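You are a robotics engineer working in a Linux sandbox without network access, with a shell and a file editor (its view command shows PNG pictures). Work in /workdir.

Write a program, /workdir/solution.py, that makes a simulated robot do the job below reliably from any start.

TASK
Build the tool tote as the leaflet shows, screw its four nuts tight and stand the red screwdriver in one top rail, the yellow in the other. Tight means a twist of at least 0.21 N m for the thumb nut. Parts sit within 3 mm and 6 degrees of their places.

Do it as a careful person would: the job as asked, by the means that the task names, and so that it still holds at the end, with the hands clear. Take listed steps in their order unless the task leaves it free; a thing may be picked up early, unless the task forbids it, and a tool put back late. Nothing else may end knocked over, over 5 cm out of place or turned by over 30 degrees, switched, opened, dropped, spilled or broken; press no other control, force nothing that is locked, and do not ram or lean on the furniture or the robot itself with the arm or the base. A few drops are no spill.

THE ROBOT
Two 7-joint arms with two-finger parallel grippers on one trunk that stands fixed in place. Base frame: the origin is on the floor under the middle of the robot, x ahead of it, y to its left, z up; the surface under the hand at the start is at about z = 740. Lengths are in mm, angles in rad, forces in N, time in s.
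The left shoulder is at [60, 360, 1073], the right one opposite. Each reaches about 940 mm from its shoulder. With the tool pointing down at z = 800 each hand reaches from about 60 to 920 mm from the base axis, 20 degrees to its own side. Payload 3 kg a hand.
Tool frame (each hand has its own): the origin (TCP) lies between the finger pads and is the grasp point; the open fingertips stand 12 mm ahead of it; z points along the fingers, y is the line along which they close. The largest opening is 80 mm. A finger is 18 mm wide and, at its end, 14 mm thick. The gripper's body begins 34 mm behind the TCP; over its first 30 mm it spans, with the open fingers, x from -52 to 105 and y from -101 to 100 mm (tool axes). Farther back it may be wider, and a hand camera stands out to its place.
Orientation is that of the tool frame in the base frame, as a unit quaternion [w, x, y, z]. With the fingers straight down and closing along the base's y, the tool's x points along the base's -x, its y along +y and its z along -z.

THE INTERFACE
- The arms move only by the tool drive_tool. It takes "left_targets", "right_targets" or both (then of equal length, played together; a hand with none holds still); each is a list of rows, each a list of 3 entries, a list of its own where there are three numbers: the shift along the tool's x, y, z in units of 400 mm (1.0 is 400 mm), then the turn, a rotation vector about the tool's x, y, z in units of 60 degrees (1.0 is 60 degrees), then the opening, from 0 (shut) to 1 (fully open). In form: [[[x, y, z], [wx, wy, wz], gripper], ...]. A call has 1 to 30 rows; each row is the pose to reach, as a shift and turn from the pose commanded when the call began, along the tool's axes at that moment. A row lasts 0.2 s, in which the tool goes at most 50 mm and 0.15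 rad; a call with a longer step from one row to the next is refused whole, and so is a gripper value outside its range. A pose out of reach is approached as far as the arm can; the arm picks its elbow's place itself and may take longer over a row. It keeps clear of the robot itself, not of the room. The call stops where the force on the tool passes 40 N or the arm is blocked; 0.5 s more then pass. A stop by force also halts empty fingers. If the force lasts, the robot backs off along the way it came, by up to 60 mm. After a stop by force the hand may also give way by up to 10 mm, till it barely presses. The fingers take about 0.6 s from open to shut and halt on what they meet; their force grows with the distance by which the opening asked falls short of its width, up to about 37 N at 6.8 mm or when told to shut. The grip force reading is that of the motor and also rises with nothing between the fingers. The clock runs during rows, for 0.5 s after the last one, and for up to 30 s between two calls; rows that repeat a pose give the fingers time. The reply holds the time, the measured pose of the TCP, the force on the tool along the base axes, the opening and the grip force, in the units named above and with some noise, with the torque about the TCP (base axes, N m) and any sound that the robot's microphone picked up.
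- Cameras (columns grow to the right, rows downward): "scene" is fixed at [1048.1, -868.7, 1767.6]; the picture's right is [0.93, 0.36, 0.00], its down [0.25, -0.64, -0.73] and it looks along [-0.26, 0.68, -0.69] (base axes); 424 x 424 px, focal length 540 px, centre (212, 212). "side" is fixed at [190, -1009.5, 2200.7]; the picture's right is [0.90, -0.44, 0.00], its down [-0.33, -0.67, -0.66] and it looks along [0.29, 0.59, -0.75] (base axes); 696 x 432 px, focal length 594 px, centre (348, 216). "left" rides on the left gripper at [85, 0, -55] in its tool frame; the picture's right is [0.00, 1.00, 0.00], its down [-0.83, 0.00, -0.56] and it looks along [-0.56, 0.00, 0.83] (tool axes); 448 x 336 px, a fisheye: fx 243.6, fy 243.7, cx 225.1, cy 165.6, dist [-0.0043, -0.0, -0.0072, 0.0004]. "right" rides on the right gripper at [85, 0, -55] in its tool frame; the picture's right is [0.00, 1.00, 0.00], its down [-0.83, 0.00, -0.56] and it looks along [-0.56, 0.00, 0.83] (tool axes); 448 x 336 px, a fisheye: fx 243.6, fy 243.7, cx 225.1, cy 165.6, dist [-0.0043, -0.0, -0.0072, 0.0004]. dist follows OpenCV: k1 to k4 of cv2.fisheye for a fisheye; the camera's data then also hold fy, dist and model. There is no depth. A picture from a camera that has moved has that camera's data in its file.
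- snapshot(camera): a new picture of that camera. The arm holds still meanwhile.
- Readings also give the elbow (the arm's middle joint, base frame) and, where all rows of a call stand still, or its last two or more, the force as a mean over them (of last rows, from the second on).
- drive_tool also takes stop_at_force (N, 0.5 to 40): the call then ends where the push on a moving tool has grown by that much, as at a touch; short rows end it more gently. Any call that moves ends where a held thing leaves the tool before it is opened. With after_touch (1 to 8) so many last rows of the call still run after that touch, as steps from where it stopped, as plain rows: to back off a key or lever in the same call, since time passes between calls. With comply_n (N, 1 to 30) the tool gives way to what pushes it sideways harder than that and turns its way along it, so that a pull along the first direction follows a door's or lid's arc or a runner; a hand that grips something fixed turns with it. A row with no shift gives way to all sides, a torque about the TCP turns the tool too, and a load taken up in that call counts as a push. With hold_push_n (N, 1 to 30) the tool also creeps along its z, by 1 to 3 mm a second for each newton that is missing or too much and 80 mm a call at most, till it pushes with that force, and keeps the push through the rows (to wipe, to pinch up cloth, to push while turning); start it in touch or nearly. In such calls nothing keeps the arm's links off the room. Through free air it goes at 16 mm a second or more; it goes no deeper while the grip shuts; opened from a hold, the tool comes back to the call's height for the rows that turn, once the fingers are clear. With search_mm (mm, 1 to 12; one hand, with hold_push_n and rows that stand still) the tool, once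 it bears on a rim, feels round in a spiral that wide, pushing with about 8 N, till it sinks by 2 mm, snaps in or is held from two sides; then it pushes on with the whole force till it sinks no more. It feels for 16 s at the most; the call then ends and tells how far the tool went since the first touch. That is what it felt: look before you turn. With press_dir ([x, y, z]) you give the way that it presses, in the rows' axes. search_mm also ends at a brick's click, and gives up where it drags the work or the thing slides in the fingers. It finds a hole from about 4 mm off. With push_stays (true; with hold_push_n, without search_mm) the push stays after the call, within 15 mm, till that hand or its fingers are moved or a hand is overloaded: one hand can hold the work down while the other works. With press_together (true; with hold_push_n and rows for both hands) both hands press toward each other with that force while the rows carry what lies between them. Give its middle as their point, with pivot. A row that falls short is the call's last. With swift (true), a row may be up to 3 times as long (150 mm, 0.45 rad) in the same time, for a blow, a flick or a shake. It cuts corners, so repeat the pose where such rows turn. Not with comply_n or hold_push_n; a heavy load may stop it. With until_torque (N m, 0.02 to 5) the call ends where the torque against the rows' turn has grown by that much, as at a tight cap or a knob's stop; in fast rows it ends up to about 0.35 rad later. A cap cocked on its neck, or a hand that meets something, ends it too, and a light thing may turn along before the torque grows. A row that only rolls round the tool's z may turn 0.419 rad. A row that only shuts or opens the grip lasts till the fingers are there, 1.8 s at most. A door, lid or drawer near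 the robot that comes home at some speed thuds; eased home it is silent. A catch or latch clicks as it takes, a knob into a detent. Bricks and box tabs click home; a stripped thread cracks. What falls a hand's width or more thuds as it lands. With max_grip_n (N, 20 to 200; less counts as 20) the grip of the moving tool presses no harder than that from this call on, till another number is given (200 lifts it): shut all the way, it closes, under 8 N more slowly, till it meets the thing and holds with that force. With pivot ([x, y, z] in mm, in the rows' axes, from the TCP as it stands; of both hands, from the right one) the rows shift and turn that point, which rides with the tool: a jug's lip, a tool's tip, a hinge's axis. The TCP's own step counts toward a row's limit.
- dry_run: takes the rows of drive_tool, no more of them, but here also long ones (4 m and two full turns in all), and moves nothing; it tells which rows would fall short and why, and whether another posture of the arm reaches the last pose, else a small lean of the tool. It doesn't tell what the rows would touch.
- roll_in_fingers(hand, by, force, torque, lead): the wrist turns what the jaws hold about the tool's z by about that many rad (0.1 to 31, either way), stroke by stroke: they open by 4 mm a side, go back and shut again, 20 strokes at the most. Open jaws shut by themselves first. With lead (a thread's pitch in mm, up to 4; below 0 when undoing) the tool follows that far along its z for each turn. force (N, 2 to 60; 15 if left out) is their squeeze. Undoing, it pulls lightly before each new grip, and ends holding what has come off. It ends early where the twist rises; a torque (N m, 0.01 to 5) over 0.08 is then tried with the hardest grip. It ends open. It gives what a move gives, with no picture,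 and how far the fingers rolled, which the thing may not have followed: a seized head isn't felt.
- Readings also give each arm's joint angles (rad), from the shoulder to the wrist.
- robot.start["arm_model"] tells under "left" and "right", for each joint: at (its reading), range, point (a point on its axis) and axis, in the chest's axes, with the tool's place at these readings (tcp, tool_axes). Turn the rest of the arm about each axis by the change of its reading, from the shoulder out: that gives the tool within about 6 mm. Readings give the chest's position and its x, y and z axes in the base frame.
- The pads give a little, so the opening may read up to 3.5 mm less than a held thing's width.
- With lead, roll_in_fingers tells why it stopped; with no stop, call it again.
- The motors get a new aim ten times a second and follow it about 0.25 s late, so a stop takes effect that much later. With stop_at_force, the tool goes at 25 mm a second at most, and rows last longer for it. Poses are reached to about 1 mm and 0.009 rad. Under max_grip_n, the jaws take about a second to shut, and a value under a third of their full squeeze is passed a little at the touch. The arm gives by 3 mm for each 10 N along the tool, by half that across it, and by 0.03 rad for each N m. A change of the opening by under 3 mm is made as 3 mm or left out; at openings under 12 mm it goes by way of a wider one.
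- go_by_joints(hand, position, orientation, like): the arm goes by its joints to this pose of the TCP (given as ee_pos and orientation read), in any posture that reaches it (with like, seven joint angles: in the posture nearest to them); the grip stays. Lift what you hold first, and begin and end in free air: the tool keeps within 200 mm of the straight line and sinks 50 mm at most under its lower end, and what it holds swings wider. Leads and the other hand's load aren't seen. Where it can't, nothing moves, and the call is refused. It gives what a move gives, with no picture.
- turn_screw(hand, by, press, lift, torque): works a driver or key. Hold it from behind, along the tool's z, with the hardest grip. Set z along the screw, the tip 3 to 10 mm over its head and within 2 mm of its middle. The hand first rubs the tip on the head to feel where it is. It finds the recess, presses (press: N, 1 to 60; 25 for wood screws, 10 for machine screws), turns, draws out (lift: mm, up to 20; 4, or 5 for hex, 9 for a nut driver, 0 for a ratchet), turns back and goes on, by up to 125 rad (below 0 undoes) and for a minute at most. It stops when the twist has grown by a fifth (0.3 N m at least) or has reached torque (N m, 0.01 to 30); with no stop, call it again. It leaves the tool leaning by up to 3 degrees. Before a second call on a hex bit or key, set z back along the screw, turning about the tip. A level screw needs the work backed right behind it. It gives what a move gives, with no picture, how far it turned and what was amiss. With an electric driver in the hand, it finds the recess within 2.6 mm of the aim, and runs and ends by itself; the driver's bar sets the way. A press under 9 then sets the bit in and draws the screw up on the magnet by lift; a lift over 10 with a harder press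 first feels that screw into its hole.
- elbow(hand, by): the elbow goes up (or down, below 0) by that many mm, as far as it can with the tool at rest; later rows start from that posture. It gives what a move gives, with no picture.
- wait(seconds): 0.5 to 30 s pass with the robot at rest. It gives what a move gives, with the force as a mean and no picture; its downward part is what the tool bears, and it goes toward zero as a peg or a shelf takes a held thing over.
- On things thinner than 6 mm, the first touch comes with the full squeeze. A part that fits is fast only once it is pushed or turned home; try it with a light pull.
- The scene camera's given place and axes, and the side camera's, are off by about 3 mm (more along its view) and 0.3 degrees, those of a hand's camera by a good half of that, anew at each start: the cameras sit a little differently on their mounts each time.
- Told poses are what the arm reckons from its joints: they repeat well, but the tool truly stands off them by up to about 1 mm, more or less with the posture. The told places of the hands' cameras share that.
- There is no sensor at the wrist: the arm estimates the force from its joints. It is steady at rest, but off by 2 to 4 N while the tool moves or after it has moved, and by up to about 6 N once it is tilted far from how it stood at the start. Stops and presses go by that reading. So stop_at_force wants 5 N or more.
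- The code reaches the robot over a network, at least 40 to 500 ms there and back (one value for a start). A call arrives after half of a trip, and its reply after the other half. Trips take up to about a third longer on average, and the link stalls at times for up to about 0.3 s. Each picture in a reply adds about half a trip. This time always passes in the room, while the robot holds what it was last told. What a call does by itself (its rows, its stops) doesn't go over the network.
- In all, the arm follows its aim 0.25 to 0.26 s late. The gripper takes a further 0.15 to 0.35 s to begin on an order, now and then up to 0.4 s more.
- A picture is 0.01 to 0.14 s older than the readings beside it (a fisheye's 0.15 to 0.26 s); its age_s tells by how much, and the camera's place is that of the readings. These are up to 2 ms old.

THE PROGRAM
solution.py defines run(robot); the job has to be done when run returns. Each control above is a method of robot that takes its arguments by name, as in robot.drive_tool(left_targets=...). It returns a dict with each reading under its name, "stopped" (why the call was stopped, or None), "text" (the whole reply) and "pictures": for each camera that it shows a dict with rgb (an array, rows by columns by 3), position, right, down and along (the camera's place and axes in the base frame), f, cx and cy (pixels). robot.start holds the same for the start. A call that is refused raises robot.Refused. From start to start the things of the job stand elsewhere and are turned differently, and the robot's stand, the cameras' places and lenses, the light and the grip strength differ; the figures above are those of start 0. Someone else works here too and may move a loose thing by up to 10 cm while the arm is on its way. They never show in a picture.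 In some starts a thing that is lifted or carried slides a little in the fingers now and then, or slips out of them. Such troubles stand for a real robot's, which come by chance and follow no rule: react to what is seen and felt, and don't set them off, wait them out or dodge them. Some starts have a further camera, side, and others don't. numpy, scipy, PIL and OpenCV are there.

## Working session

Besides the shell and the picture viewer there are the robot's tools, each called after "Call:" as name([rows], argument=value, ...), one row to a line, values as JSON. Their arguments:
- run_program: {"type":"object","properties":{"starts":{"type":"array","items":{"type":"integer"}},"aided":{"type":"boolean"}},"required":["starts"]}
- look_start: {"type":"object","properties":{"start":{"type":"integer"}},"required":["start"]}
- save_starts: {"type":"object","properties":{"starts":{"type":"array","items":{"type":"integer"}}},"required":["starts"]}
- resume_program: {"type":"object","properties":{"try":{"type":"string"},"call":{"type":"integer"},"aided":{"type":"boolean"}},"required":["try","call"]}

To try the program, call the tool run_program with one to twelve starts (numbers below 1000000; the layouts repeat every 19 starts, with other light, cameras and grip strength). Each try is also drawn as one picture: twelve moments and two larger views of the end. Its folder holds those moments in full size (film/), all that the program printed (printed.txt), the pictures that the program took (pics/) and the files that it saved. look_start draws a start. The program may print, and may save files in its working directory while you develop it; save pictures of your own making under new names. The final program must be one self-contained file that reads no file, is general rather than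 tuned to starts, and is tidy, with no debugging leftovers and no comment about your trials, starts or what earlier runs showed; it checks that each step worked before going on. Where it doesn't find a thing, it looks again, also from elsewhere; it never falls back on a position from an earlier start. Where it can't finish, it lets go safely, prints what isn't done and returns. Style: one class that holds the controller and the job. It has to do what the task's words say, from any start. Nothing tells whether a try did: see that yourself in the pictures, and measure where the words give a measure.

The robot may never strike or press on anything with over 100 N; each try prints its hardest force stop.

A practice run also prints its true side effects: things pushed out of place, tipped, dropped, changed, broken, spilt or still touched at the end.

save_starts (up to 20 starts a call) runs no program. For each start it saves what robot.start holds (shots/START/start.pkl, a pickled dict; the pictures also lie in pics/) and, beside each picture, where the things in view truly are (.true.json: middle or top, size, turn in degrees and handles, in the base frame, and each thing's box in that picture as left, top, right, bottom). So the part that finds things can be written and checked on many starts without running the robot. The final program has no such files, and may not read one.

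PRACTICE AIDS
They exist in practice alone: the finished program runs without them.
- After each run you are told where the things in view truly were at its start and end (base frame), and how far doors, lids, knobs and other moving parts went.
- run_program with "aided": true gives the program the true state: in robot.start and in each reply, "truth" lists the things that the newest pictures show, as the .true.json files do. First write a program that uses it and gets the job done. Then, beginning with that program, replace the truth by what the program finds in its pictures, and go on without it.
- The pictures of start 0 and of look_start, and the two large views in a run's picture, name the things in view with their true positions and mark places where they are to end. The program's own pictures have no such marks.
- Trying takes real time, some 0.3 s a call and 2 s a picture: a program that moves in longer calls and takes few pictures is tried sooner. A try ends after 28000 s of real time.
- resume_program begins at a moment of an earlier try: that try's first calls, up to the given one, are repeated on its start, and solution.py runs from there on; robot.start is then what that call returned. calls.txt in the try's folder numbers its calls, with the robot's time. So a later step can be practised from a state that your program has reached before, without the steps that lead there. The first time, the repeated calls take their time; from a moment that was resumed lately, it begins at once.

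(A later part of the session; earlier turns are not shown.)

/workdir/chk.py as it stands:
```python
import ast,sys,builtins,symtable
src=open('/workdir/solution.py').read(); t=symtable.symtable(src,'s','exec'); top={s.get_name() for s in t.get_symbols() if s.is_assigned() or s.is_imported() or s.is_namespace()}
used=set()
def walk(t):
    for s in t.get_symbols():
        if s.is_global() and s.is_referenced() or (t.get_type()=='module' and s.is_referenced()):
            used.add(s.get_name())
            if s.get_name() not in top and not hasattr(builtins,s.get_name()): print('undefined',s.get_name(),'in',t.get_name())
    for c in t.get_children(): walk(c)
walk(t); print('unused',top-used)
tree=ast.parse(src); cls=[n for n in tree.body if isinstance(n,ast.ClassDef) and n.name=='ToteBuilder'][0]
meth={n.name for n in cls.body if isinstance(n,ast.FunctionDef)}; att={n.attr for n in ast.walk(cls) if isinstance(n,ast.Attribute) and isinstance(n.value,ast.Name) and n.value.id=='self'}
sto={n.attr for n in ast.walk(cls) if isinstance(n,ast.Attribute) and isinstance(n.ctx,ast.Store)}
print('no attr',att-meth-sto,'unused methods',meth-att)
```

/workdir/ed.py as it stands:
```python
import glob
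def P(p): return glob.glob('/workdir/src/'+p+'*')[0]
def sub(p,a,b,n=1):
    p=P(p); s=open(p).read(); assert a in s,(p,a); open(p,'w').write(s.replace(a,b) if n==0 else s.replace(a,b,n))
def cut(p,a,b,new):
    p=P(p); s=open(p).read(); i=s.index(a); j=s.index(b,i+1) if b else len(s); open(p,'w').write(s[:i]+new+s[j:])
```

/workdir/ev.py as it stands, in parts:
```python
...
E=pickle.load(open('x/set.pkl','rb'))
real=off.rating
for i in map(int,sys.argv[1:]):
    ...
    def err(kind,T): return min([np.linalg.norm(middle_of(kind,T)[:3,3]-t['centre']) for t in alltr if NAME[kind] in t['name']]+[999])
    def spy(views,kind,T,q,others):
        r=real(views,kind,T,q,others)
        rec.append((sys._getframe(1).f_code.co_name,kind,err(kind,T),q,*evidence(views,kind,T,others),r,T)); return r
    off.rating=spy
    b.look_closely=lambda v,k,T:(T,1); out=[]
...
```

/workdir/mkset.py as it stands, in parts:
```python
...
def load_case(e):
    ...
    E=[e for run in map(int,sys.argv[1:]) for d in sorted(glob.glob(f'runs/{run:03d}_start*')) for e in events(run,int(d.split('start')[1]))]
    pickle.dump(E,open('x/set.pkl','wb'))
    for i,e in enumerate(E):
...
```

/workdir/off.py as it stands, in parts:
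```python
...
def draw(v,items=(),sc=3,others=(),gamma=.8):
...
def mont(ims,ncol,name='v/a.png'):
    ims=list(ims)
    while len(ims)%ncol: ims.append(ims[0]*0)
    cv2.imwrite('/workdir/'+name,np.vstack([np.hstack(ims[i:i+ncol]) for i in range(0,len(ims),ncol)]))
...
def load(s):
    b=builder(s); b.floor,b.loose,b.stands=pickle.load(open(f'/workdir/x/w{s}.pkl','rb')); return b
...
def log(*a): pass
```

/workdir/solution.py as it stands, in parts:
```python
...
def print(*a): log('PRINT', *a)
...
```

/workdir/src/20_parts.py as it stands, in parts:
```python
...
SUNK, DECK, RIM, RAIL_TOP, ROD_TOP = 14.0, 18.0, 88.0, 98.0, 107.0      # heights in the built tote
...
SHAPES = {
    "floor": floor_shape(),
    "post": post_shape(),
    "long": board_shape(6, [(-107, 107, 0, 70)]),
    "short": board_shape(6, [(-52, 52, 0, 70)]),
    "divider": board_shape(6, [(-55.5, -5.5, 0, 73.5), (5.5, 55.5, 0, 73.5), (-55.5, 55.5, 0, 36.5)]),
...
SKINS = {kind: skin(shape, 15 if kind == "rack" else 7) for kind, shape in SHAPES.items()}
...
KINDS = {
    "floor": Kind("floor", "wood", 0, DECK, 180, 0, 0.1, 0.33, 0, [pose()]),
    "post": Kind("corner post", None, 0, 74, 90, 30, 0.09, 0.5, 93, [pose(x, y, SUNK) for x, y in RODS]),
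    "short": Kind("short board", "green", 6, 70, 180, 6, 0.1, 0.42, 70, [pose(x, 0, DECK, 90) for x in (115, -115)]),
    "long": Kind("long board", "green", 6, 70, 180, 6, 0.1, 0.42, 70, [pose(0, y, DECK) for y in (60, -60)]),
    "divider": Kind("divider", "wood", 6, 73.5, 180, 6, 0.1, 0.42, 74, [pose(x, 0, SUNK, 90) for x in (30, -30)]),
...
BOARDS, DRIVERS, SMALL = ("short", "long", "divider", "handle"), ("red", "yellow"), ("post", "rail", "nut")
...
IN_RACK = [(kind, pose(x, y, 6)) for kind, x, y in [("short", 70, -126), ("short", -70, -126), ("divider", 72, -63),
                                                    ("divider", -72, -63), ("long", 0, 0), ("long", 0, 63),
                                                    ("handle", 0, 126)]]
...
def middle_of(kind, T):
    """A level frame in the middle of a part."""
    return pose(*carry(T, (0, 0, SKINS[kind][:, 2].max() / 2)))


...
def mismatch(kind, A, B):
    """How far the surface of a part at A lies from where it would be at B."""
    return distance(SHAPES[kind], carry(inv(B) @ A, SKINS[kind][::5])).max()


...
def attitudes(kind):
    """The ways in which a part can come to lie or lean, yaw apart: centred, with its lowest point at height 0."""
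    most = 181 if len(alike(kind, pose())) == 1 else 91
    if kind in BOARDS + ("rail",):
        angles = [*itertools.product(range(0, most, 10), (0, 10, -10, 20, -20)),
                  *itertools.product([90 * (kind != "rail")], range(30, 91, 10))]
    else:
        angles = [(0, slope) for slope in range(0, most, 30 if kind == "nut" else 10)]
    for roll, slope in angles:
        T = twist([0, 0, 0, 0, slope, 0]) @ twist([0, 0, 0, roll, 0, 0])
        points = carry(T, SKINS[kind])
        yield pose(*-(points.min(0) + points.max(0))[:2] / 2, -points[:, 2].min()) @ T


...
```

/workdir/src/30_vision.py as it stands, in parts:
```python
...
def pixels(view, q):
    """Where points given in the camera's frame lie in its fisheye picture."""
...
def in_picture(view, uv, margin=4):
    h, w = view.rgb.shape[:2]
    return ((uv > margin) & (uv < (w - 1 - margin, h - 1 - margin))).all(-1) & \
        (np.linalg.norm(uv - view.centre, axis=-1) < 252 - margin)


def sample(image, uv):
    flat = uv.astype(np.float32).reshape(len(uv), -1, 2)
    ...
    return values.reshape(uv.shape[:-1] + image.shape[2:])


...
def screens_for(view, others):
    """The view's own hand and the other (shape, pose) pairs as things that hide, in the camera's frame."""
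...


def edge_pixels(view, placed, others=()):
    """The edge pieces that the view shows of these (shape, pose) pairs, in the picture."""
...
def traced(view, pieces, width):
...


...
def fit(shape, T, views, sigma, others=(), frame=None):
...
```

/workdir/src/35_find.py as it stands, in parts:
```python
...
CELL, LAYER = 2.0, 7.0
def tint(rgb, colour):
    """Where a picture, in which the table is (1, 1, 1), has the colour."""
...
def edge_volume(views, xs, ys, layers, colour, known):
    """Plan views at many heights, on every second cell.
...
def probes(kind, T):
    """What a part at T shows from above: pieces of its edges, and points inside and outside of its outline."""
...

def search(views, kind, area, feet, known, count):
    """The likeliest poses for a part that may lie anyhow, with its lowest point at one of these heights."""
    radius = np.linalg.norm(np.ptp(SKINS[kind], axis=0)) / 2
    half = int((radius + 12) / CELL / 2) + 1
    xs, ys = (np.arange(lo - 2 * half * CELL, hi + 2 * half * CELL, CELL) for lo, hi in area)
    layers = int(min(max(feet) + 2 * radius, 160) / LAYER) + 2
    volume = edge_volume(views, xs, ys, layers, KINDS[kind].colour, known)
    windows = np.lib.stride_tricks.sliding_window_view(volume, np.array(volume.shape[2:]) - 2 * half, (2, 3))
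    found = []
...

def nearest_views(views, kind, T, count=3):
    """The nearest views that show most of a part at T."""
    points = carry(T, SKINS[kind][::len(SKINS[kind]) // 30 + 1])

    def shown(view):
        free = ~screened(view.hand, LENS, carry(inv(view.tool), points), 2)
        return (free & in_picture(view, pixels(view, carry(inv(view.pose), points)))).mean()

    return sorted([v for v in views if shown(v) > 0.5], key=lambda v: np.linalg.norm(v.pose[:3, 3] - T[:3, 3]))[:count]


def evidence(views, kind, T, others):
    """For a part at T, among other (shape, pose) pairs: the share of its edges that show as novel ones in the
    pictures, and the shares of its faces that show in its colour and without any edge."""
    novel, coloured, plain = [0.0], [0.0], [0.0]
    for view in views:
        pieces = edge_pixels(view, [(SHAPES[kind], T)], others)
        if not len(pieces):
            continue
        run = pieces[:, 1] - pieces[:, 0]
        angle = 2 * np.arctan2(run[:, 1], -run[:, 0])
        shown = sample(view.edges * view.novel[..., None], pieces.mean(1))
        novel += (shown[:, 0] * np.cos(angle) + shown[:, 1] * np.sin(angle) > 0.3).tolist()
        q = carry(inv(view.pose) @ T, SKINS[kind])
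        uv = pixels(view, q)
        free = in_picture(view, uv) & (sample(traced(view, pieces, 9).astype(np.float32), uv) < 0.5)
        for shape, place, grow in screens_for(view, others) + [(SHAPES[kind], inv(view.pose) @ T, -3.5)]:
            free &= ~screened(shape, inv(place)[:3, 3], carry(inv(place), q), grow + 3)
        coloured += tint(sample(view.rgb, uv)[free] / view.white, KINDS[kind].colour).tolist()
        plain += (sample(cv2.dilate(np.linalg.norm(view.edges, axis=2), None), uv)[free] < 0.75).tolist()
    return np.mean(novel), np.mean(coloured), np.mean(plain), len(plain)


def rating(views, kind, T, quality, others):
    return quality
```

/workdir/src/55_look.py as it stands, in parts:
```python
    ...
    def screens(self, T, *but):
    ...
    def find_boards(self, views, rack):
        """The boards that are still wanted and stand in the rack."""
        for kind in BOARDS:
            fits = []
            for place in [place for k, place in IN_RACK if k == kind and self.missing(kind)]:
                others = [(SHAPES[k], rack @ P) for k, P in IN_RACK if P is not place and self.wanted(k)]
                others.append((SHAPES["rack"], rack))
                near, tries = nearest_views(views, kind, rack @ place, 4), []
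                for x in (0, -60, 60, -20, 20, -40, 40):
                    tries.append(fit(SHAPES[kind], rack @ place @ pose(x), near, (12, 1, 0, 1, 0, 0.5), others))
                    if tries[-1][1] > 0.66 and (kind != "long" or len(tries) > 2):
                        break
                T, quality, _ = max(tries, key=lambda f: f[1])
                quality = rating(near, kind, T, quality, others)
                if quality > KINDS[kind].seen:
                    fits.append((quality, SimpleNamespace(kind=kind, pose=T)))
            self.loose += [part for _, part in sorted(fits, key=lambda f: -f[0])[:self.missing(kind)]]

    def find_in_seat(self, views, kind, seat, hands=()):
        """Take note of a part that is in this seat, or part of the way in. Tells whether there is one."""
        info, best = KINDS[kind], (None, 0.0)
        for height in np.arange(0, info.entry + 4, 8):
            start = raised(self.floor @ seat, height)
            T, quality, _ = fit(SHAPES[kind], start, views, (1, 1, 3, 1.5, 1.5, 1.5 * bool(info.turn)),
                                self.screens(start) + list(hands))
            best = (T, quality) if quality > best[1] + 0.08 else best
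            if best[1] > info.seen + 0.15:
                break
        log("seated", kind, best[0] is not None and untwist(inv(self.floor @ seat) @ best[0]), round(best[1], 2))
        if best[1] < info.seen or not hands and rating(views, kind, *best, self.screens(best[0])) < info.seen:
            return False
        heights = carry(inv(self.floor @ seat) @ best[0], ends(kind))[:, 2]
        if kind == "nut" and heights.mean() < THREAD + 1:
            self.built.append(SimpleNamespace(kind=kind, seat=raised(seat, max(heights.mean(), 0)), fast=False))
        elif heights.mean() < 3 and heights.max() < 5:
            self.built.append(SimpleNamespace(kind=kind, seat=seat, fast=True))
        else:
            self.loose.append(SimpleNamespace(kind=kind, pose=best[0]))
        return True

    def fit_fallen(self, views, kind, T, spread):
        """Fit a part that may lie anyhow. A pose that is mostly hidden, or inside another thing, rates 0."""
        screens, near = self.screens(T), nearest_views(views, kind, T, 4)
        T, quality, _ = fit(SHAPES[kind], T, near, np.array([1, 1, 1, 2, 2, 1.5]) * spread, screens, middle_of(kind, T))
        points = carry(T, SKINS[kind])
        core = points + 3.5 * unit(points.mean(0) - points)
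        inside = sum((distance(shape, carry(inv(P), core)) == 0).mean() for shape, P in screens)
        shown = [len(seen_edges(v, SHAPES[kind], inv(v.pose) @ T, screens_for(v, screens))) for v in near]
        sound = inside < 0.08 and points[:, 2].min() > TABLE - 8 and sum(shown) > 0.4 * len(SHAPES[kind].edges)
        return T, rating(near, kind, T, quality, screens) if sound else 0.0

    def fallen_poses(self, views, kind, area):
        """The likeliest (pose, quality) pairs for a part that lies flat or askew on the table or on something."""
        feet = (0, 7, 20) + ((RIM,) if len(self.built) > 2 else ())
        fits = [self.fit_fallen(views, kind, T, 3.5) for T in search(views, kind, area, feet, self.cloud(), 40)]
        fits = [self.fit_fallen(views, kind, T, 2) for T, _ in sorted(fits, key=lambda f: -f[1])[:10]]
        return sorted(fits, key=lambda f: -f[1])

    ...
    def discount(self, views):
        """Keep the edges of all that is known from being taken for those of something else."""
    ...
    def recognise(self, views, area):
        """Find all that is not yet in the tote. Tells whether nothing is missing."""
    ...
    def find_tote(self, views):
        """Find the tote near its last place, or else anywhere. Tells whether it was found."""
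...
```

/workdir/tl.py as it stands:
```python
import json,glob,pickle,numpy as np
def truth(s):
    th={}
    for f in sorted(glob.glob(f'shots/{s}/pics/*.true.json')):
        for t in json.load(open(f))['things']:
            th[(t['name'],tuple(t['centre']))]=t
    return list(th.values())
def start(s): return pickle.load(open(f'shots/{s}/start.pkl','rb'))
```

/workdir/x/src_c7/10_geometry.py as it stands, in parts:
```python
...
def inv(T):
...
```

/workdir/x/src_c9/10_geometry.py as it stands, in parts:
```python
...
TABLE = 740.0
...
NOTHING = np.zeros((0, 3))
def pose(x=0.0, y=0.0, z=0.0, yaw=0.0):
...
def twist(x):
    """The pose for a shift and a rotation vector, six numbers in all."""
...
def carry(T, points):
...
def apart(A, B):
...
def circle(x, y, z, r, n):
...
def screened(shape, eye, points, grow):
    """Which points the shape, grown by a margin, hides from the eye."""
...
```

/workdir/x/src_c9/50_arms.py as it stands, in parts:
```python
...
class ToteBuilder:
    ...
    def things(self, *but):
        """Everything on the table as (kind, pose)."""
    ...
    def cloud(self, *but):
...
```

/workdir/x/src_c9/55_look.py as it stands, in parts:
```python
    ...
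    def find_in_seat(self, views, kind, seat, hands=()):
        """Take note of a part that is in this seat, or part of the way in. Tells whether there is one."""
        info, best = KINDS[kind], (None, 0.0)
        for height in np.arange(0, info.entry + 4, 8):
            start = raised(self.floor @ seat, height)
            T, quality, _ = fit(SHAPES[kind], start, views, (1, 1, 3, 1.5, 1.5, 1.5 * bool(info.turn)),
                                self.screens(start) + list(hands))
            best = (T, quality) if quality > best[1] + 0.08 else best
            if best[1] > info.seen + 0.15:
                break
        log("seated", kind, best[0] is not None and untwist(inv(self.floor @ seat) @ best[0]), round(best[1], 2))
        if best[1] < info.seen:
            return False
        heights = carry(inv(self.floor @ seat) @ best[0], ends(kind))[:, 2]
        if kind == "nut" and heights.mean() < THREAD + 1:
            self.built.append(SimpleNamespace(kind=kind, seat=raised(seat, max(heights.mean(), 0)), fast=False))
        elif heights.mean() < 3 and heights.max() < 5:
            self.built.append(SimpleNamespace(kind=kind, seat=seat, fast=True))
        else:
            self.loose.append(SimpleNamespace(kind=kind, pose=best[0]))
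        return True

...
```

```bash
cd /workdir && cat > t.py <<'E'
import pickle,numpy as np
np.set_printoptions(precision=2,suppress=True,linewidth=170)
rows=[(i,)+r[:-1] for i in range(48) for r in pickle.load(open(f'x/ev/{i}.pkl','rb'))]
for fn in ('find_boards','fit_fallen'):
  for grp in (('short','long'),('divider','handle')):
    R=[r for r in rows if r[1]==fn and r[2] in grp]
    A=np.array([(r[0],)+r[3:9] for r in R],float)
    n=A[:,6]-1; f=(A[:,4]*A[:,5]*A[:,6]+0.6*10)/(n+10)
    A=np.c_[A,f,A[:,2]*np.minimum(1,(A[:,3]+f)/(0.9 if fn=='find_boards' else 1.5))]
    g=A[A[:,1]<5]; bad=A[(A[:,1]>15)]
    print(fn,grp); print(g[np.argsort(g[:,-1])[:4]]); b=bad[np.argsort(-bad[:,-1])]; _,u=np.unique(b[:,0],return_index=True); print(b[np.sort(u)][:6])
E
python t.py
```

```text
find_boards ('short', 'long')
[[44.    1.24  0.63  0.19  0.    0.16 45.    0.11  0.21]
 [43.    1.32  0.71  0.31  0.    0.15 46.    0.11  0.33]
 [ 0.    2.23  0.75  0.21  0.    0.25 16.    0.24  0.37]
 [13.    2.28  0.79  0.24  0.    0.22 18.    0.22  0.41]]
[[ 36.   132.17   0.52   0.02   0.     0.     1.     0.6    0.36]
 [ 39.    70.98   0.61   0.01   0.     0.     4.     0.46   0.32]
 [ 24.    83.06   0.46   0.02   0.     0.     1.     0.6    0.32]
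 [ 32.    78.29   0.44   0.01   0.     0.     4.     0.46   0.23]
 [ 20.    61.91   0.48   0.1    0.     0.    38.     0.13   0.12]
 [ 43.   105.96   0.65   0.04   0.     0.02  49.     0.1    0.1 ]]
find_boards ('divider', 'handle')
[[   0.      1.58    0.79    0.35    0.99    0.17  100.      0.21    0.49]
 [   8.      2.1     0.51    0.79    1.      0.97 1092.      0.96    0.51]
 [  24.      0.82    0.59    0.57    0.47    0.49  259.      0.24    0.53]
 [  17.      1.98    0.56    0.77    1.      1.   1266.      0.99    0.56]]
[[ 47.    59.71   0.4    0.14   0.99   0.31 116.     0.33   0.21]
 [ 23.   507.43   0.31   0.06   0.99   0.43 142.     0.44   0.17]
 [ 22.    51.43   0.26   0.02   0.99   0.45 146.     0.46   0.14]
 [ 18.    73.55   0.31   0.1    0.97   0.1  157.     0.13   0.08]
 [ 27.    93.06   0.39   0.07   0.99   0.03  74.     0.1    0.07]
 [ 33.    87.95   0.39   0.04   0.99   0.08 118.     0.12   0.07]]
fit_fallen ('short', 'long')
[[ 25.     4.59   0.62   0.54   0.56   0.78 604.     0.44   0.41]
 [ 25.     4.57   0.63   0.54   0.56   0.78 606.     0.44   0.41]
 [ 25.     4.58   0.63   0.55   0.56   0.79 604.     0.44   0.42]
 [ 25.     4.63   0.64   0.55   0.56   0.78 604.     0.44   0.42]]
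[[ 25.   249.63   0.66   0.86   0.     0.     1.     0.6    0.64]
 [ 40.    23.53   0.51   0.62   0.93   0.95 920.     0.89   0.51]
 [ 41.   303.49   0.6    0.64   0.     0.     1.     0.6    0.49]]
fit_fallen ('divider', 'handle')
[[ 14.     4.56   0.4    0.59   1.     0.86 719.     0.85   0.38]
 [ 42.     1.81   0.5    0.73   0.98   0.94 335.     0.91   0.5 ]
 [ 46.     4.57   0.5    0.63   1.     0.92 554.     0.91   0.5 ]
 [ 14.     3.79   0.51   0.6    1.     0.92 710.     0.91   0.51]]
[[ 23.    69.14   0.7    0.54   1.     0.86 471.     0.85   0.65]
 [ 18.   124.71   0.64   0.64   0.     0.     1.     0.6    0.53]
 [ 27.   132.98   0.63   0.27   1.     0.94 426.     0.93   0.51]
 [ 42.   131.     0.57   0.21   1.     0.9  499.     0.89   0.42]
 [ 35.   302.39   0.72   0.73   0.     0.97  38.     0.13   0.41]
 [ 33.    95.19   0.49   0.5    0.     0.     1.     0.6    0.36]]
```

```bash
cd /workdir && cat > t.py <<'E'
from mkset import *
E=pickle.load(open('x/set.pkl','rb'))
ims=[]
for i in (44,0):
    b,vs,cl,tr=load_case(E[i]); rec=pickle.load(open(f'x/ev/{i}.pkl','rb'))
    r=min([r for r in rec if r[0]=='find_boards' and r[2]<5 and r[1] in('short','long')],key=lambda r:r[5]+r[6]); kind,T=r[1],r[-1]; print(r[:-1])
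    rack=[p for p in b.stands if p.kind=='rack'][0].pose
    others=[(SHAPES[k], rack @ P) for k, P in IN_RACK if apart(rack@P,T)>30]+[(SHAPES['rack'],rack)]
    for view in nearest_views(vs,kind,T,3):
        pieces = edge_pixels(view, [(SHAPES[kind], T)], others)
        q = carry(inv(view.pose) @ T, SKINS[kind]); uv = pixels(view, q)
        free = in_picture(view, uv) & (sample(traced(view, pieces, 9).astype(np.float32), uv) < 0.5)
        for shape, place, grow in screens_for(view, others) + [(SHAPES[kind], inv(view.pose) @ T, -3.5)]:
            free &= ~screened(shape, inv(place)[:3, 3], carry(inv(place), q), grow + 3)
        im=draw(view,[(SHAPES[kind],T)],sc=1.2,others=others)
        for p in uv[free]: cv2.circle(im,tuple((p*1.2).astype(int).tolist()),1,(0,0,255),-1)
        ims.append(im)
mont(ims,3)
E
python t.py
```

```text
('find_boards', 'short', np.float64(1.2434817178463284), 0.6326335668563843, np.float64(0.1875), np.float64(0.0), np.float64(0.15555555555555556), 45, 0.6326335668563843)
('find_boards', 'short', np.float64(2.333637832551595), 0.8277913331985474, np.float64(0.2037914691943128), np.float64(0.0), np.float64(0.0), 8, 0.8277913331985474)
```

View /workdir/v/a.png

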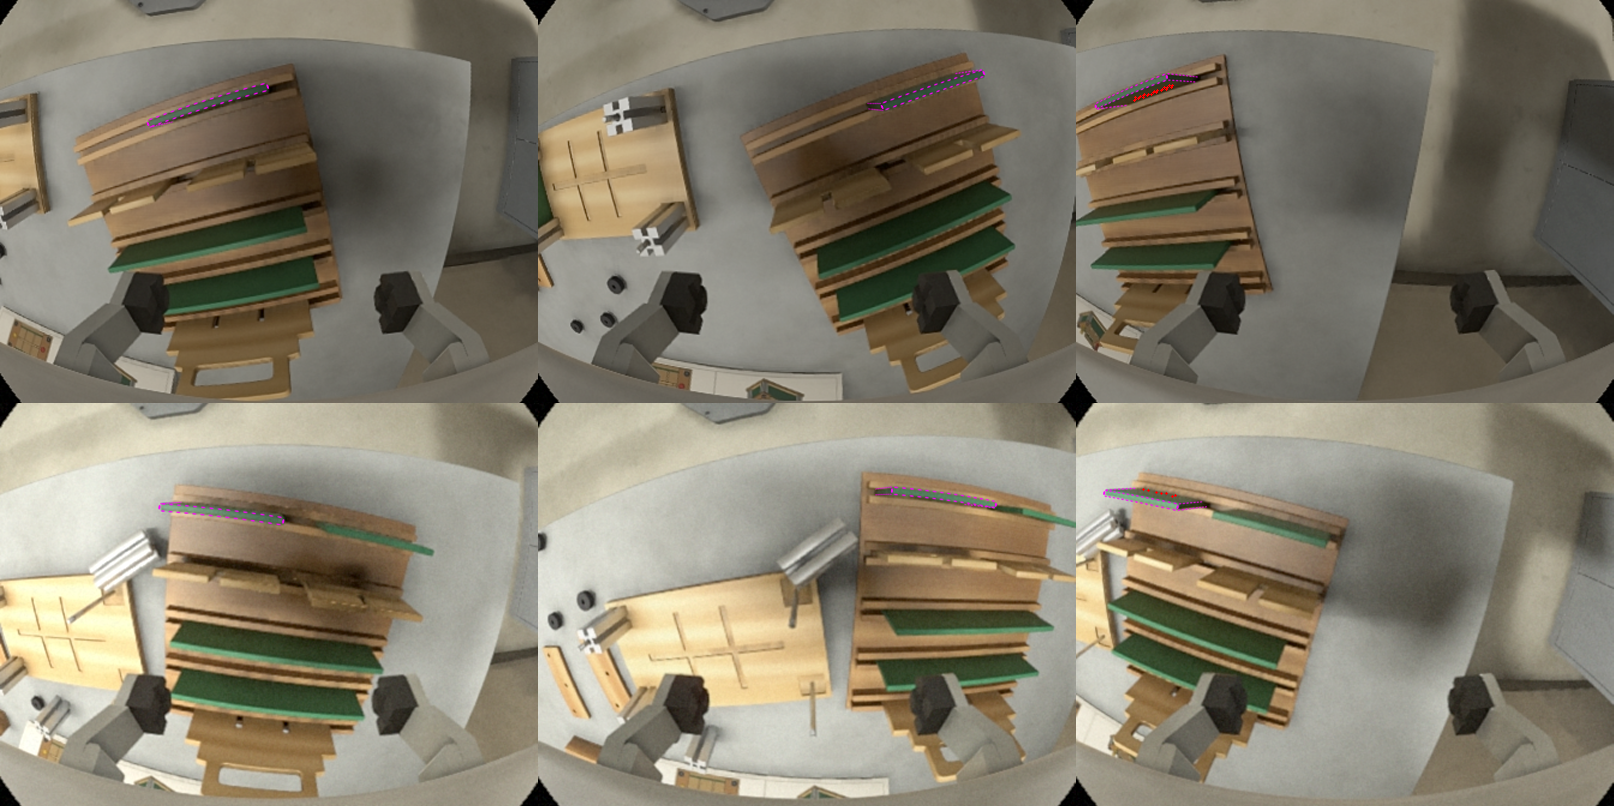

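```bash
cd /workdir && python - <<'E'
from ed import *
cut('35','def evidence(',None,'''def evidence(views, kind, T, others):
    """The share of a part's edges at T that show as novel ones, and the share of it that shows in its colour.

    What the other (shape, pose) pairs hide is left out.
    """
    middle = SKINS[kind].mean(0)
    points, novel, coloured = carry(T, middle + 0.85 * (SKINS[kind][::3] - middle)), [0], [0]
    for view in views:
        pieces = edge_pixels(view, [(SHAPES[kind], T)], others)
        if not len(pieces):
            continue
        run = pieces[:, 1] - pieces[:, 0]
        angle = 2 * np.arctan2(run[:, 1], -run[:, 0])
        shown = sample(view.edges * view.novel[..., None], pieces.mean(1))
        novel += (shown[:, 0] * np.cos(angle) + shown[:, 1] * np.sin(angle) > 0.3).tolist()
        q = carry(inv(view.pose), points)
        free = in_picture(view, pixels(view, q))
        for shape, place, grow in screens_for(view, others):
            free &= ~screened(shape, inv(place)[:3, 3], carry(inv(place), q), grow + 2)
        coloured += tint(sample(view.rgb, pixels(view, q))[free] / view.white, KINDS[kind].colour).tolist()
    return np.mean(novel), np.mean(coloured)


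def credit(views, kind, T, others, novelty):
    """From 0 to 1: how well a part at T has its colour, and this share of novel edges."""
    novel, coloured = evidence(views, kind, T, others)
    return min(1.0, novel / novelty) * (min(1.0, coloured / 0.3) if KINDS[kind].colour else 1.0)


''')
sub('55','''                quality = rating(near, kind, T, quality, others)
''','''                quality *= credit(near, kind, T, others, 0.3 if KINDS[kind].colour == "wood" else 0.1)
                log("board", kind, round(quality, 2))
''')
sub('55','''        if best[1] < info.seen or not hands and rating(views, kind, *best, self.screens(best[0])) < info.seen:
            return False''','''        if best[1] < info.seen:
            return False
        if kind in BOARDS and not hands and best[1] * credit(views, kind, best[0], self.screens(best[0]), 0.45) < info.seen:
            return False''')
sub('55','''        return T, rating(near, kind, T, quality, screens) if sound else 0.0''','''        return T, quality * credit(near, kind, T, screens, 0.65) if sound else 0.0''')
sub('20','''        angles = [*itertools.product(range(0, most, 10), (0, 10, -10, 20, -20)),
                  *itertools.product([90 * (kind != "rail")], range(30, 91, 10))]
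    else:
        angles = [(0, slope) for slope in range(0, most, 30 if kind == "nut" else 10)]
    for roll, slope in angles:
        T = twist([0, 0, 0, 0, slope, 0]) @ twist([0, 0, 0, roll, 0, 0])
''','''        spins = {"handle": (90, 112), "rail": ()}.get(kind, (90,))     # on an end, or on two of its corners
        angles = [*itertools.product(range(0, most, 10), (0, 10, -10, 20, -20), [0]),
                  *itertools.product([90 * (kind != "rail")], (30, 40, 50, 60, 70, 80, 90)[:7 * (not spins)], [0]),
                  *itertools.product(range(0, 61, 10), (0, 15, -15, 30, -30), spins)]
    else:
        angles = [(0, slope, 0) for slope in range(0, most, 30 if kind == "nut" else 10)]
    for roll, slope, spin in angles:
        T = twist([0, 0, 0, 0, slope, 0]) @ twist([0, 0, 0, roll, 0, 0]) @ twist([0, 0, 0, 0, spin, 0])
''')
E
sed -i 's/^real=off.rating/real=off.credit/; s/def spy(views,kind,T,q,others):/def spy(views,kind,T,others,nv):/; s/r=real(views,kind,T,q,others)/r=real(views,kind,T,others,nv); q=0/; s/off.rating=spy/off.credit=spy/' ev.py
grep -n "def attitudes" -A18 src/20_parts.py
```

```text
166:def attitudes(kind):
167-    """The ways in which a part can come to lie or lean, yaw apart: centred, with its lowest point at height 0."""
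168-    most = 181 if len(alike(kind, pose())) == 1 else 91
169-    if kind in BOARDS + ("rail",):
170-        spins = {"handle": (90, 112), "rail": ()}.get(kind, (90,))     # on an end, or on two of its corners
171-        angles = [*itertools.product(range(0, most, 10), (0, 10, -10, 20, -20), [0]),
172-                  *itertools.product([90 * (kind != "rail")], (30, 40, 50, 60, 70, 80, 90)[:7 * (not spins)], [0]),
173-                  *itertools.product(range(0, 61, 10), (0, 15, -15, 30, -30), spins)]
174-    else:
175-        angles = [(0, slope, 0) for slope in range(0, most, 30 if kind == "nut" else 10)]
176-    for roll, slope, spin in angles:
177-        T = twist([0, 0, 0, 0, slope, 0]) @ twist([0, 0, 0, roll, 0, 0]) @ twist([0, 0, 0, 0, spin, 0])
178-        points = carry(T, SKINS[kind])
179-        yield pose(*-(points.min(0) + points.max(0))[:2] / 2, -points[:, 2].min()) @ T
180-
181-
182-def turns(kind):
183-    """The turns about its upright that leave a part as it is."""
184-    return [pose(yaw=a) for a in range(0, 360, KINDS[kind].turn or 15)]
```

```bash
cd /workdir && python - <<'E'
from ed import *
cut('20','''    if kind in BOARDS + ("rail",):
        spins''','''    for roll, slope, spin in angles:''','''    if kind in BOARDS + ("rail",):
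        angles = [*itertools.product(range(0, most, 10), (0, 10, -10, 20, -20), [0])]
        angles += itertools.product(range(-60, 61, 10), [0], (40, 70, 90, 112)) if kind in BOARDS else \\
            itertools.product([0], range(30, 91, 10), [0])
    else:
        angles = [(0, slope, 0) for slope in range(0, most, 30 if kind == "nut" else 10)]
''')
E
python chk.py; (python ev.py 7 17 21 22 23 24 25 26 27 28 31 18 40 42 47 > x/ev/a.txt 2>&1 &  python ev.py 33 34 35 37 38 39 41 43 44 46 14 0 29 1 36 > x/ev/b.txt 2>&1; wait); sort -n x/ev/a.txt x/ev/b.txt | cut -c1-200
```

```text
unused {'grasps', 'run', 'side_grasps'}
no attr set() unused methods {'__init__', 'build'}
0 post 25s loose [] [('post', [(2, 0.73), (11, 0.49), (10, 0.48)])]
1 rail 12s loose [('rail', 5)] []
7 long 30s loose [] [('long', [(3, 0.91), (54, 0.2), (68, 0.08)])]
14 handle 33s loose [] [('handle', [(2, 0.58), (32, 0.23), (33, 0.22)])]
17 long 31s loose [] [('long', [(3, 0.75), (37, 0.41), (29, 0.28)])]
18 divider 25s loose [] [('divider', [(2, 0.68), (19, 0.24), (26, 0.24)])]
21 long 30s loose [] [('long', [(1, 0.78), (25, 0.58), (27, 0.38)])]
22 divider 31s loose [] [('divider', [(66, 0.43), (120, 0.37), (75, 0.31)])]
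23 divider 30s loose [] [('divider', [(69, 0.56), (2, 0.45), (2, 0.44)])]
24 short 26s loose [] [('short', [(2, 0.72), (60, 0.1), (47, 0.09)])]
25 long 31s loose [] [('long', [(2, 0.65), (5, 0.53), (5, 0.52)])]
26 long 10s loose [('long', 5)] []
27 divider 29s loose [] [('divider', [(2, 0.75), (133, 0.26), (158, 0.24)])]
28 handle 34s loose [] [('handle', [(269, 0.19), (282, 0.18), (279, 0.18)])]
29 post 24s loose [] [('post', [(4, 0.56), (25, 0.33), (25, 0.31)])]
31 divider 28s loose [] [('divider', [(1, 0.7), (81, 0.31), (29, 0.31)])]
33 divider 29s loose [] [('divider', [(76, 0.44), (78, 0.29), (103, 0.28)])]
34 divider 28s loose [] [('divider', [(360, 0.35), (59, 0.32), (84, 0.31)])]
35 handle 32s loose [] [('handle', [(1, 0.66), (9, 0.32), (44, 0.16)])]
36 short 10s loose [] []
37 divider 30s loose [] [('divider', [(2, 0.73), (172, 0.3), (195, 0.26)])]
38 divider 9s loose [] []
39 short 28s loose [] [('short', [(31, 0.19), (28, 0.19), (28, 0.19)])]
40 long 29s loose [] [('long', [(1, 0.71), (24, 0.52), (37, 0.47)])]
41 long 29s loose [] [('long', [(2, 0.73), (49, 0.24), (40, 0.23)])]
42 divider 25s loose [] [('divider', [(1, 0.72), (174, 0.21), (174, 0.2)])]
43 short 26s loose [] [('short', [(38, 0.37), (31, 0.21), (28, 0.2)])]
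44 short 11s loose [] []
46 handle 35s loose [] [('handle', [(4, 0.56), (26, 0.2), (52, 0.19)])]
47 divider 9s loose [] []
```

```bash
cd /workdir && cat > t.py <<'E'
from mkset import *
E=pickle.load(open('x/set.pkl','rb'))
ims=[]
for i,c in ((22,(612,17,834)),(28,(717,149,806)),(33,(627,17,797)),(39,(609,-37,761)),(43,(615,-205,846)),(26,(600,-6,837))):
    b,vs,cl,tr=load_case(E[i])
    for v in nearest_views(vs,'nut',pose(*c),2):
        uv=pixels(v,carry(inv(v.pose),c)); im=draw(v,sc=1.5); x,y=(uv*1.5).astype(int); x=np.clip(x,200,472); y=np.clip(y,170,334)
        ims.append(im[y-170:y+170,x-200:x+200])
mont(ims,4)
E
python t.py
```

```text
(no output)
```

View /workdir/v/a.png

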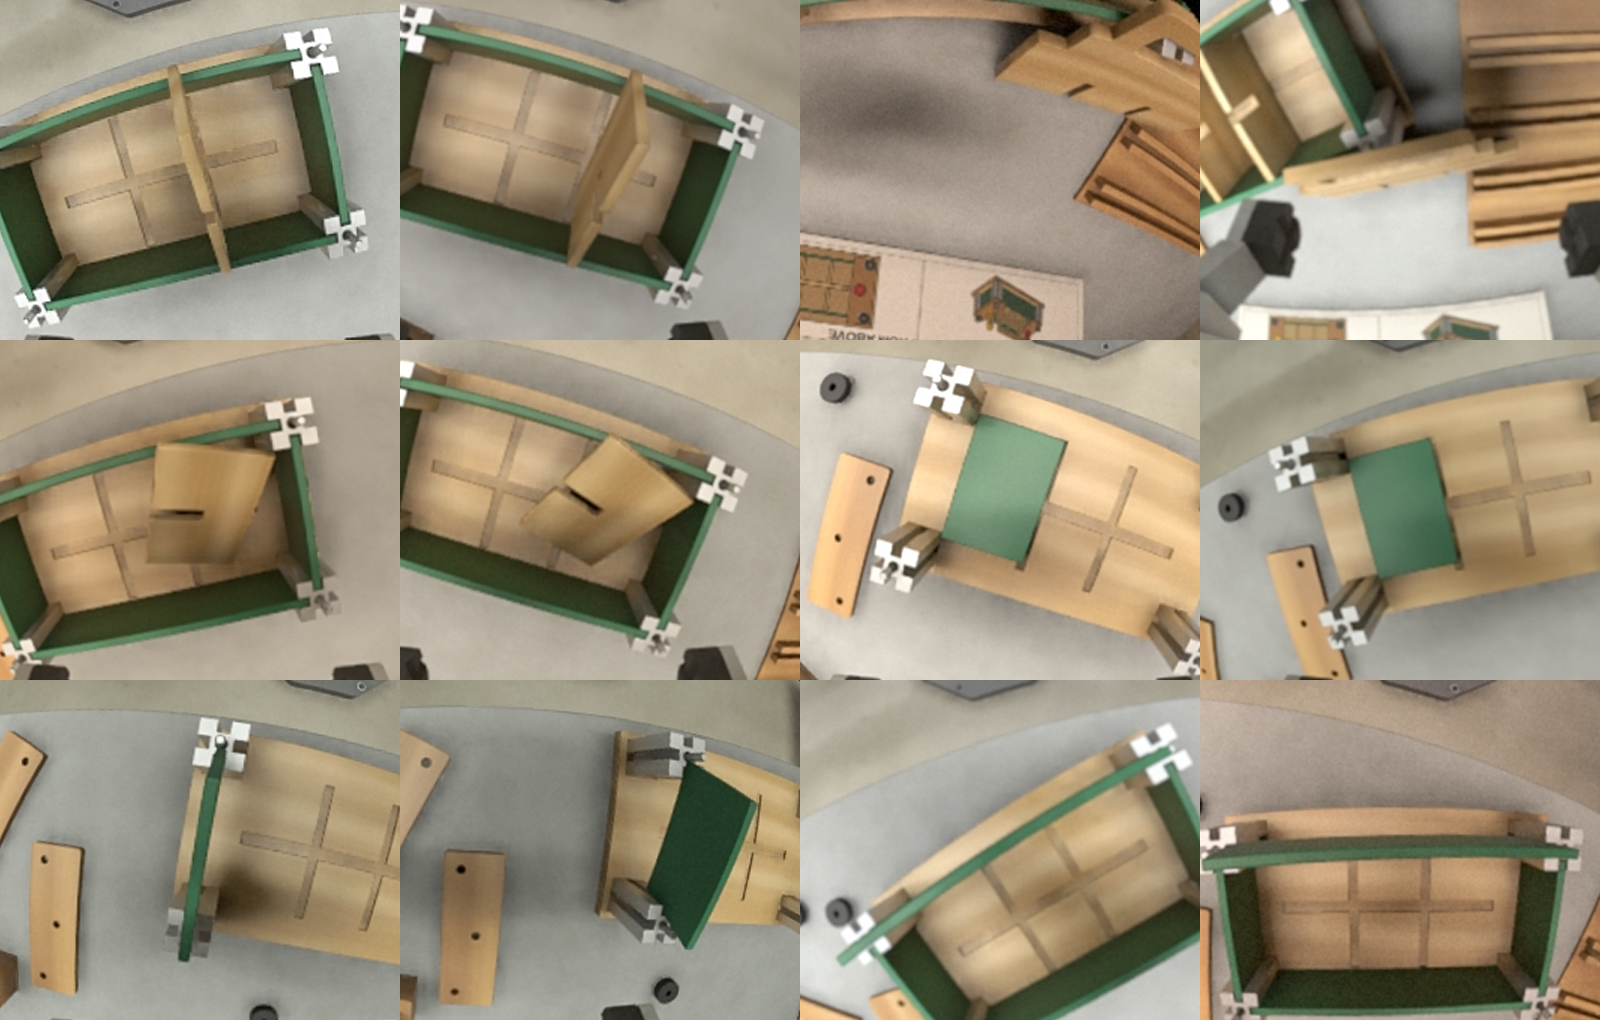

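```bash
cd /workdir && python - <<'E'
from ed import *
cut('35','def search(','def nearest_views(','''def cells(spots, Ts):
    """The channels, layers, rows and columns of an edge volume in which a part's probes lie at each of the poses."""
    ends, others = (np.einsum("nij,...j->n...i", Ts[:, :3, :3], p) for p in (spots[0], np.concatenate(spots[1:])))
    run = ends[:, :, 1] - ends[:, :, 0]
    channels = np.rint(np.arctan2(run[..., 0], -run[..., 1]) * 8 / np.pi).astype(int) % 8
    channels = np.c_[channels, np.tile(np.repeat([8, 9], 10), (len(Ts), 1))]
    points = np.concatenate([ends.mean(2), others], 1) + Ts[:, None, :3, 3]
    i, j, k = np.moveaxis(np.rint(points / (2 * CELL, 2 * CELL, LAYER)).astype(int), -1, 0)
    return channels, k.clip(0), i, j


def climb(volume, kind, spots, T):
    """The best (score, pose) near T; poses are in the edge volume's frame."""
    rng, middle = np.random.default_rng(0), SKINS[kind].mean(0)
    best, angle = T[None], 360 / np.ptp(SKINS[kind], axis=0).max()
    for size in (2.5, 2.0, 1.4, 1.0, 0.6):
        Ts = np.repeat(best, 240 // len(best), 0)
        centres = Ts[:, :3, :3] @ middle + Ts[:, :3, 3] + 2.5 * size * rng.normal(size=(len(Ts), 3))
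        turn = Rotation.from_rotvec(min(angle, 6) * size * rng.normal(size=(len(Ts), 3)), degrees=True)
        Ts[:, :3, :3] = turn.as_matrix() @ Ts[:, :3, :3]
        Ts[:, :3, 3] = centres - Ts[:, :3, :3] @ middle
        Ts = np.r_[best, Ts]
        score = volume.take(np.ravel_multi_index(cells(spots, Ts), volume.shape, "clip")).sum(1)
        best = Ts[np.argsort(-score)[:8]]
    return score.max(), best[0]


def distinct(kind, found, count, gap):
    """The best of the (score, pose, ...) entries whose poses differ by more than the gap; only a few for each place."""
    best, middles = [], NOTHING
    for entry in sorted(found, key=lambda f: -f[0])[:4000]:
        middle = middle_of(kind, entry[1])[:3, 3]
        near = np.flatnonzero(np.linalg.norm(middles - middle, axis=1) < 22)
        if len(best) < count and len(near) < 6 and all(mismatch(kind, best[i][1], entry[1]) > gap for i in near):
            best, middles = best + [entry], np.r_[middles, [middle]]
    return best


def search(views, kind, area, feet, known, count):
    """The likeliest poses for a part that may lie anyhow, with its lowest point near one of these heights."""
    radius = np.linalg.norm(np.ptp(SKINS[kind], axis=0)) / 2
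    half = int((radius + 12) / CELL / 2) + 1
    xs, ys = (np.arange(lo - 2 * half * CELL, hi + 2 * half * CELL, CELL) for lo, hi in area)
    layers = int(min(max(feet) + 2 * radius, 168) / LAYER) + 2
    volume = edge_volume(views, xs, ys, layers, KINDS[kind].colour, known)
    windows = np.lib.stride_tricks.sliding_window_view(volume, np.array(volume.shape[2:]) - 2 * half, (2, 3))
    found, corner = [], 2 * CELL * half
    for T in attitudes(kind):
        spots = [carry(inv(T), points) for points in probes(kind, T)]
        Ts = np.array([pose(corner, corner, foot, yaw) @ T for yaw in np.arange(0, 360, 500 / radius) for foot in feet])
        for P, *index in zip(Ts, *cells(spots, Ts)):
            if index[1].max() < layers:
                score = windows[tuple(index)].sum(0, dtype=np.int16)
                a, b = np.unravel_index(score.argmax(), score.shape)
                found.append((score[a, b], pose(2 * CELL * a, 2 * CELL * b) @ P, spots))
    found = [climb(volume, kind, spots, T) for _, T, spots in distinct(kind, found, 6 * count, 10)]
    return [pose(xs[0], ys[0], TABLE) @ T for _, T in distinct(kind, found, count, 7)]


''')
sub('55','''((RIM,) if len(self.built) > 2 else ())''','''((45, 66, RIM) if len(self.built) > 2 else ())''')
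E
python chk.py; (python ev.py 22 23 28 33 25 0 10 > x/ev/a.txt 2>&1 &  python ev.py 34 39 43 46 14 29 9 > x/ev/b.txt 2>&1; wait); sort -n x/ev/a.txt x/ev/b.txt | cut -c1-200
```

```text
unused {'side_grasps', 'grasps', 'run'}
no attr set() unused methods {'build', '__init__'}
0 post 32s loose [] [('post', [(2, 0.73), (11, 0.42), (17, 0.32)])]
9 post 30s loose [] [('post', [(1, 0.63), (15, 0.52), (8, 0.49)])]
10 post 30s loose [] [('post', [(1, 0.57), (7, 0.49), (6, 0.49)])]
14 handle 39s loose [] [('handle', [(2, 0.56), (14, 0.27), (24, 0.27)])]
22 divider 33s loose [] [('divider', [(97, 0.58), (71, 0.42), (94, 0.37)])]
23 divider 33s loose [] [('divider', [(45, 0.3), (12, 0.29), (36, 0.29)])]
25 long 37s loose [] [('long', [(2, 0.65), (5, 0.53), (5, 0.53)])]
28 handle 40s loose [] [('handle', [(302, 0.2), (307, 0.19), (296, 0.18)])]
29 post 30s loose [] [('post', [(1, 0.58), (4, 0.56), (10, 0.5)])]
33 divider 33s loose [] [('divider', [(104, 0.36), (100, 0.33), (82, 0.31)])]
34 divider 34s loose [] [('divider', [(57, 0.35), (82, 0.35), (40, 0.34)])]
39 short 30s loose [] [('short', [(28, 0.19), (24, 0.17), (26, 0.15)])]
43 short 30s loose [] [('short', [(1, 0.65), (24, 0.4), (24, 0.4)])]
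46 handle 40s loose [] [('handle', [(5, 0.56), (11, 0.46), (233, 0.27)])]
```

```bash
cd /workdir && cat > t.py <<'E'
from mkset import *
import off
E=pickle.load(open('x/set.pkl','rb'))
ims=[]
for i in (22,28,33,39):
    e=E[i]; kind=e['kind']; b,vs,cl,tr=load_case(e); b.find_tote(vs); b.look_closely=lambda v,k,T:(T,1); b.find_fallen=lambda *a:None
    area=[(c-220,c+220) for c in e['sus'][:2]]; b.recognise(vs,area); b.discount(vs)
    known=[middle_of(k,T)[:3,3] for k,T in b.things() if k==kind]
    t=[t for t in tr if all(np.linalg.norm(np.array(t['centre'])-k)>5 for k in known) and 'driver' not in t['name']][0]
    c=np.array(t['centre']); print(i,t,e['sus'])
    feet=(0,7,20,45,66,88)
    Ts=search(vs,kind,[(x-16,x+16) for x in c[:2]],feet,b.cloud(),12)
    out=[]
    for T in Ts:
        sc=b.screens(T); near=nearest_views(vs,kind,T,4)
        T2,q,_=fit(SHAPES[kind],T,near,np.array([1,1,1,2,2,1.5])*3.5,sc,middle_of(kind,T))
        out.append((q,T2,np.linalg.norm(middle_of(kind,T)[:3,3]-c),np.linalg.norm(middle_of(kind,T2)[:3,3]-c),evidence(near,kind,T2,sc),b.fit_fallen(vs,kind,T2,1)[1]))
    for o in sorted(out,key=lambda o:o[3])[:3]: print('  ',np.array([o[0],o[2],o[3],*o[4],o[5]]))
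    T=min(out,key=lambda o:o[3])[1]
    for v in nearest_views(vs,kind,T,2):
        uv=pixels(v,carry(inv(v.pose),c)); im=draw(v,[(SHAPES[kind],T)],sc=1.5); x,y=(uv*1.5).astype(int); x=np.clip(x,200,472); y=np.clip(y,170,334)
        ims.append(im[y-170:y+170,x-200:x+200])
mont(ims,4)
E
python t.py
```

```text
22 {'name': 'notched divider', 'centre': [612.0, 17.0, 834.0], 'size': [111.0, 6.0, 74.0], 'yaw': 179.0, 'tilt': 34, 'foot_top_z': [773.0, 896.0]} [592.8  16.8 921.6]
   [ 0.34 12.85  7.08  0.26  0.98  0.14]
   [ 0.31 14.12  7.18  0.22  1.    0.12]
   [ 0.41 15.8  10.13  0.43  0.99  0.27]
28 {'name': 'handle board', 'centre': [717.0, 149.0, 806.0], 'size': [180.0, 9.0, 148.0], 'yaw': -83.0, 'tilt': 36, 'foot_top_z': [739.0, 872.0]} [734.2 165.  959.4]
   [ 0.21 23.3  19.61  0.14  0.58  0.  ]
   [ 0.39 14.23 21.18  0.25  0.97  0.16]
   [ 0.32 17.21 22.89  0.36  0.99  0.18]
33 {'name': 'notched divider', 'centre': [627.0, 17.0, 797.0], 'size': [111.0, 6.0, 74.0], 'yaw': -27.0, 'tilt': 78, 'foot_top_z': [757.0, 838.0]} [624.6  52.7 932.6]
   [0.58 2.24 0.54 0.69 1.   0.59]
   [0.59 3.79 0.54 0.7  1.   0.59]
   [ 0.35 25.46 26.63  0.27  0.89  0.1 ]
39 {'name': 'short end board', 'centre': [609.0, -37.0, 761.0], 'size': [104.0, 6.0, 70.0], 'yaw': 176.0, 'tilt': 90, 'foot_top_z': [758.0, 764.0]} [606.6 -30.4 938.1]
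   [ 0.8  16.27  1.37  0.63  1.    0.  ]
   [ 0.86 15.41  1.53  0.62  1.    0.  ]
   [ 0.87 10.01  1.61  0.62  1.    0.  ]
```

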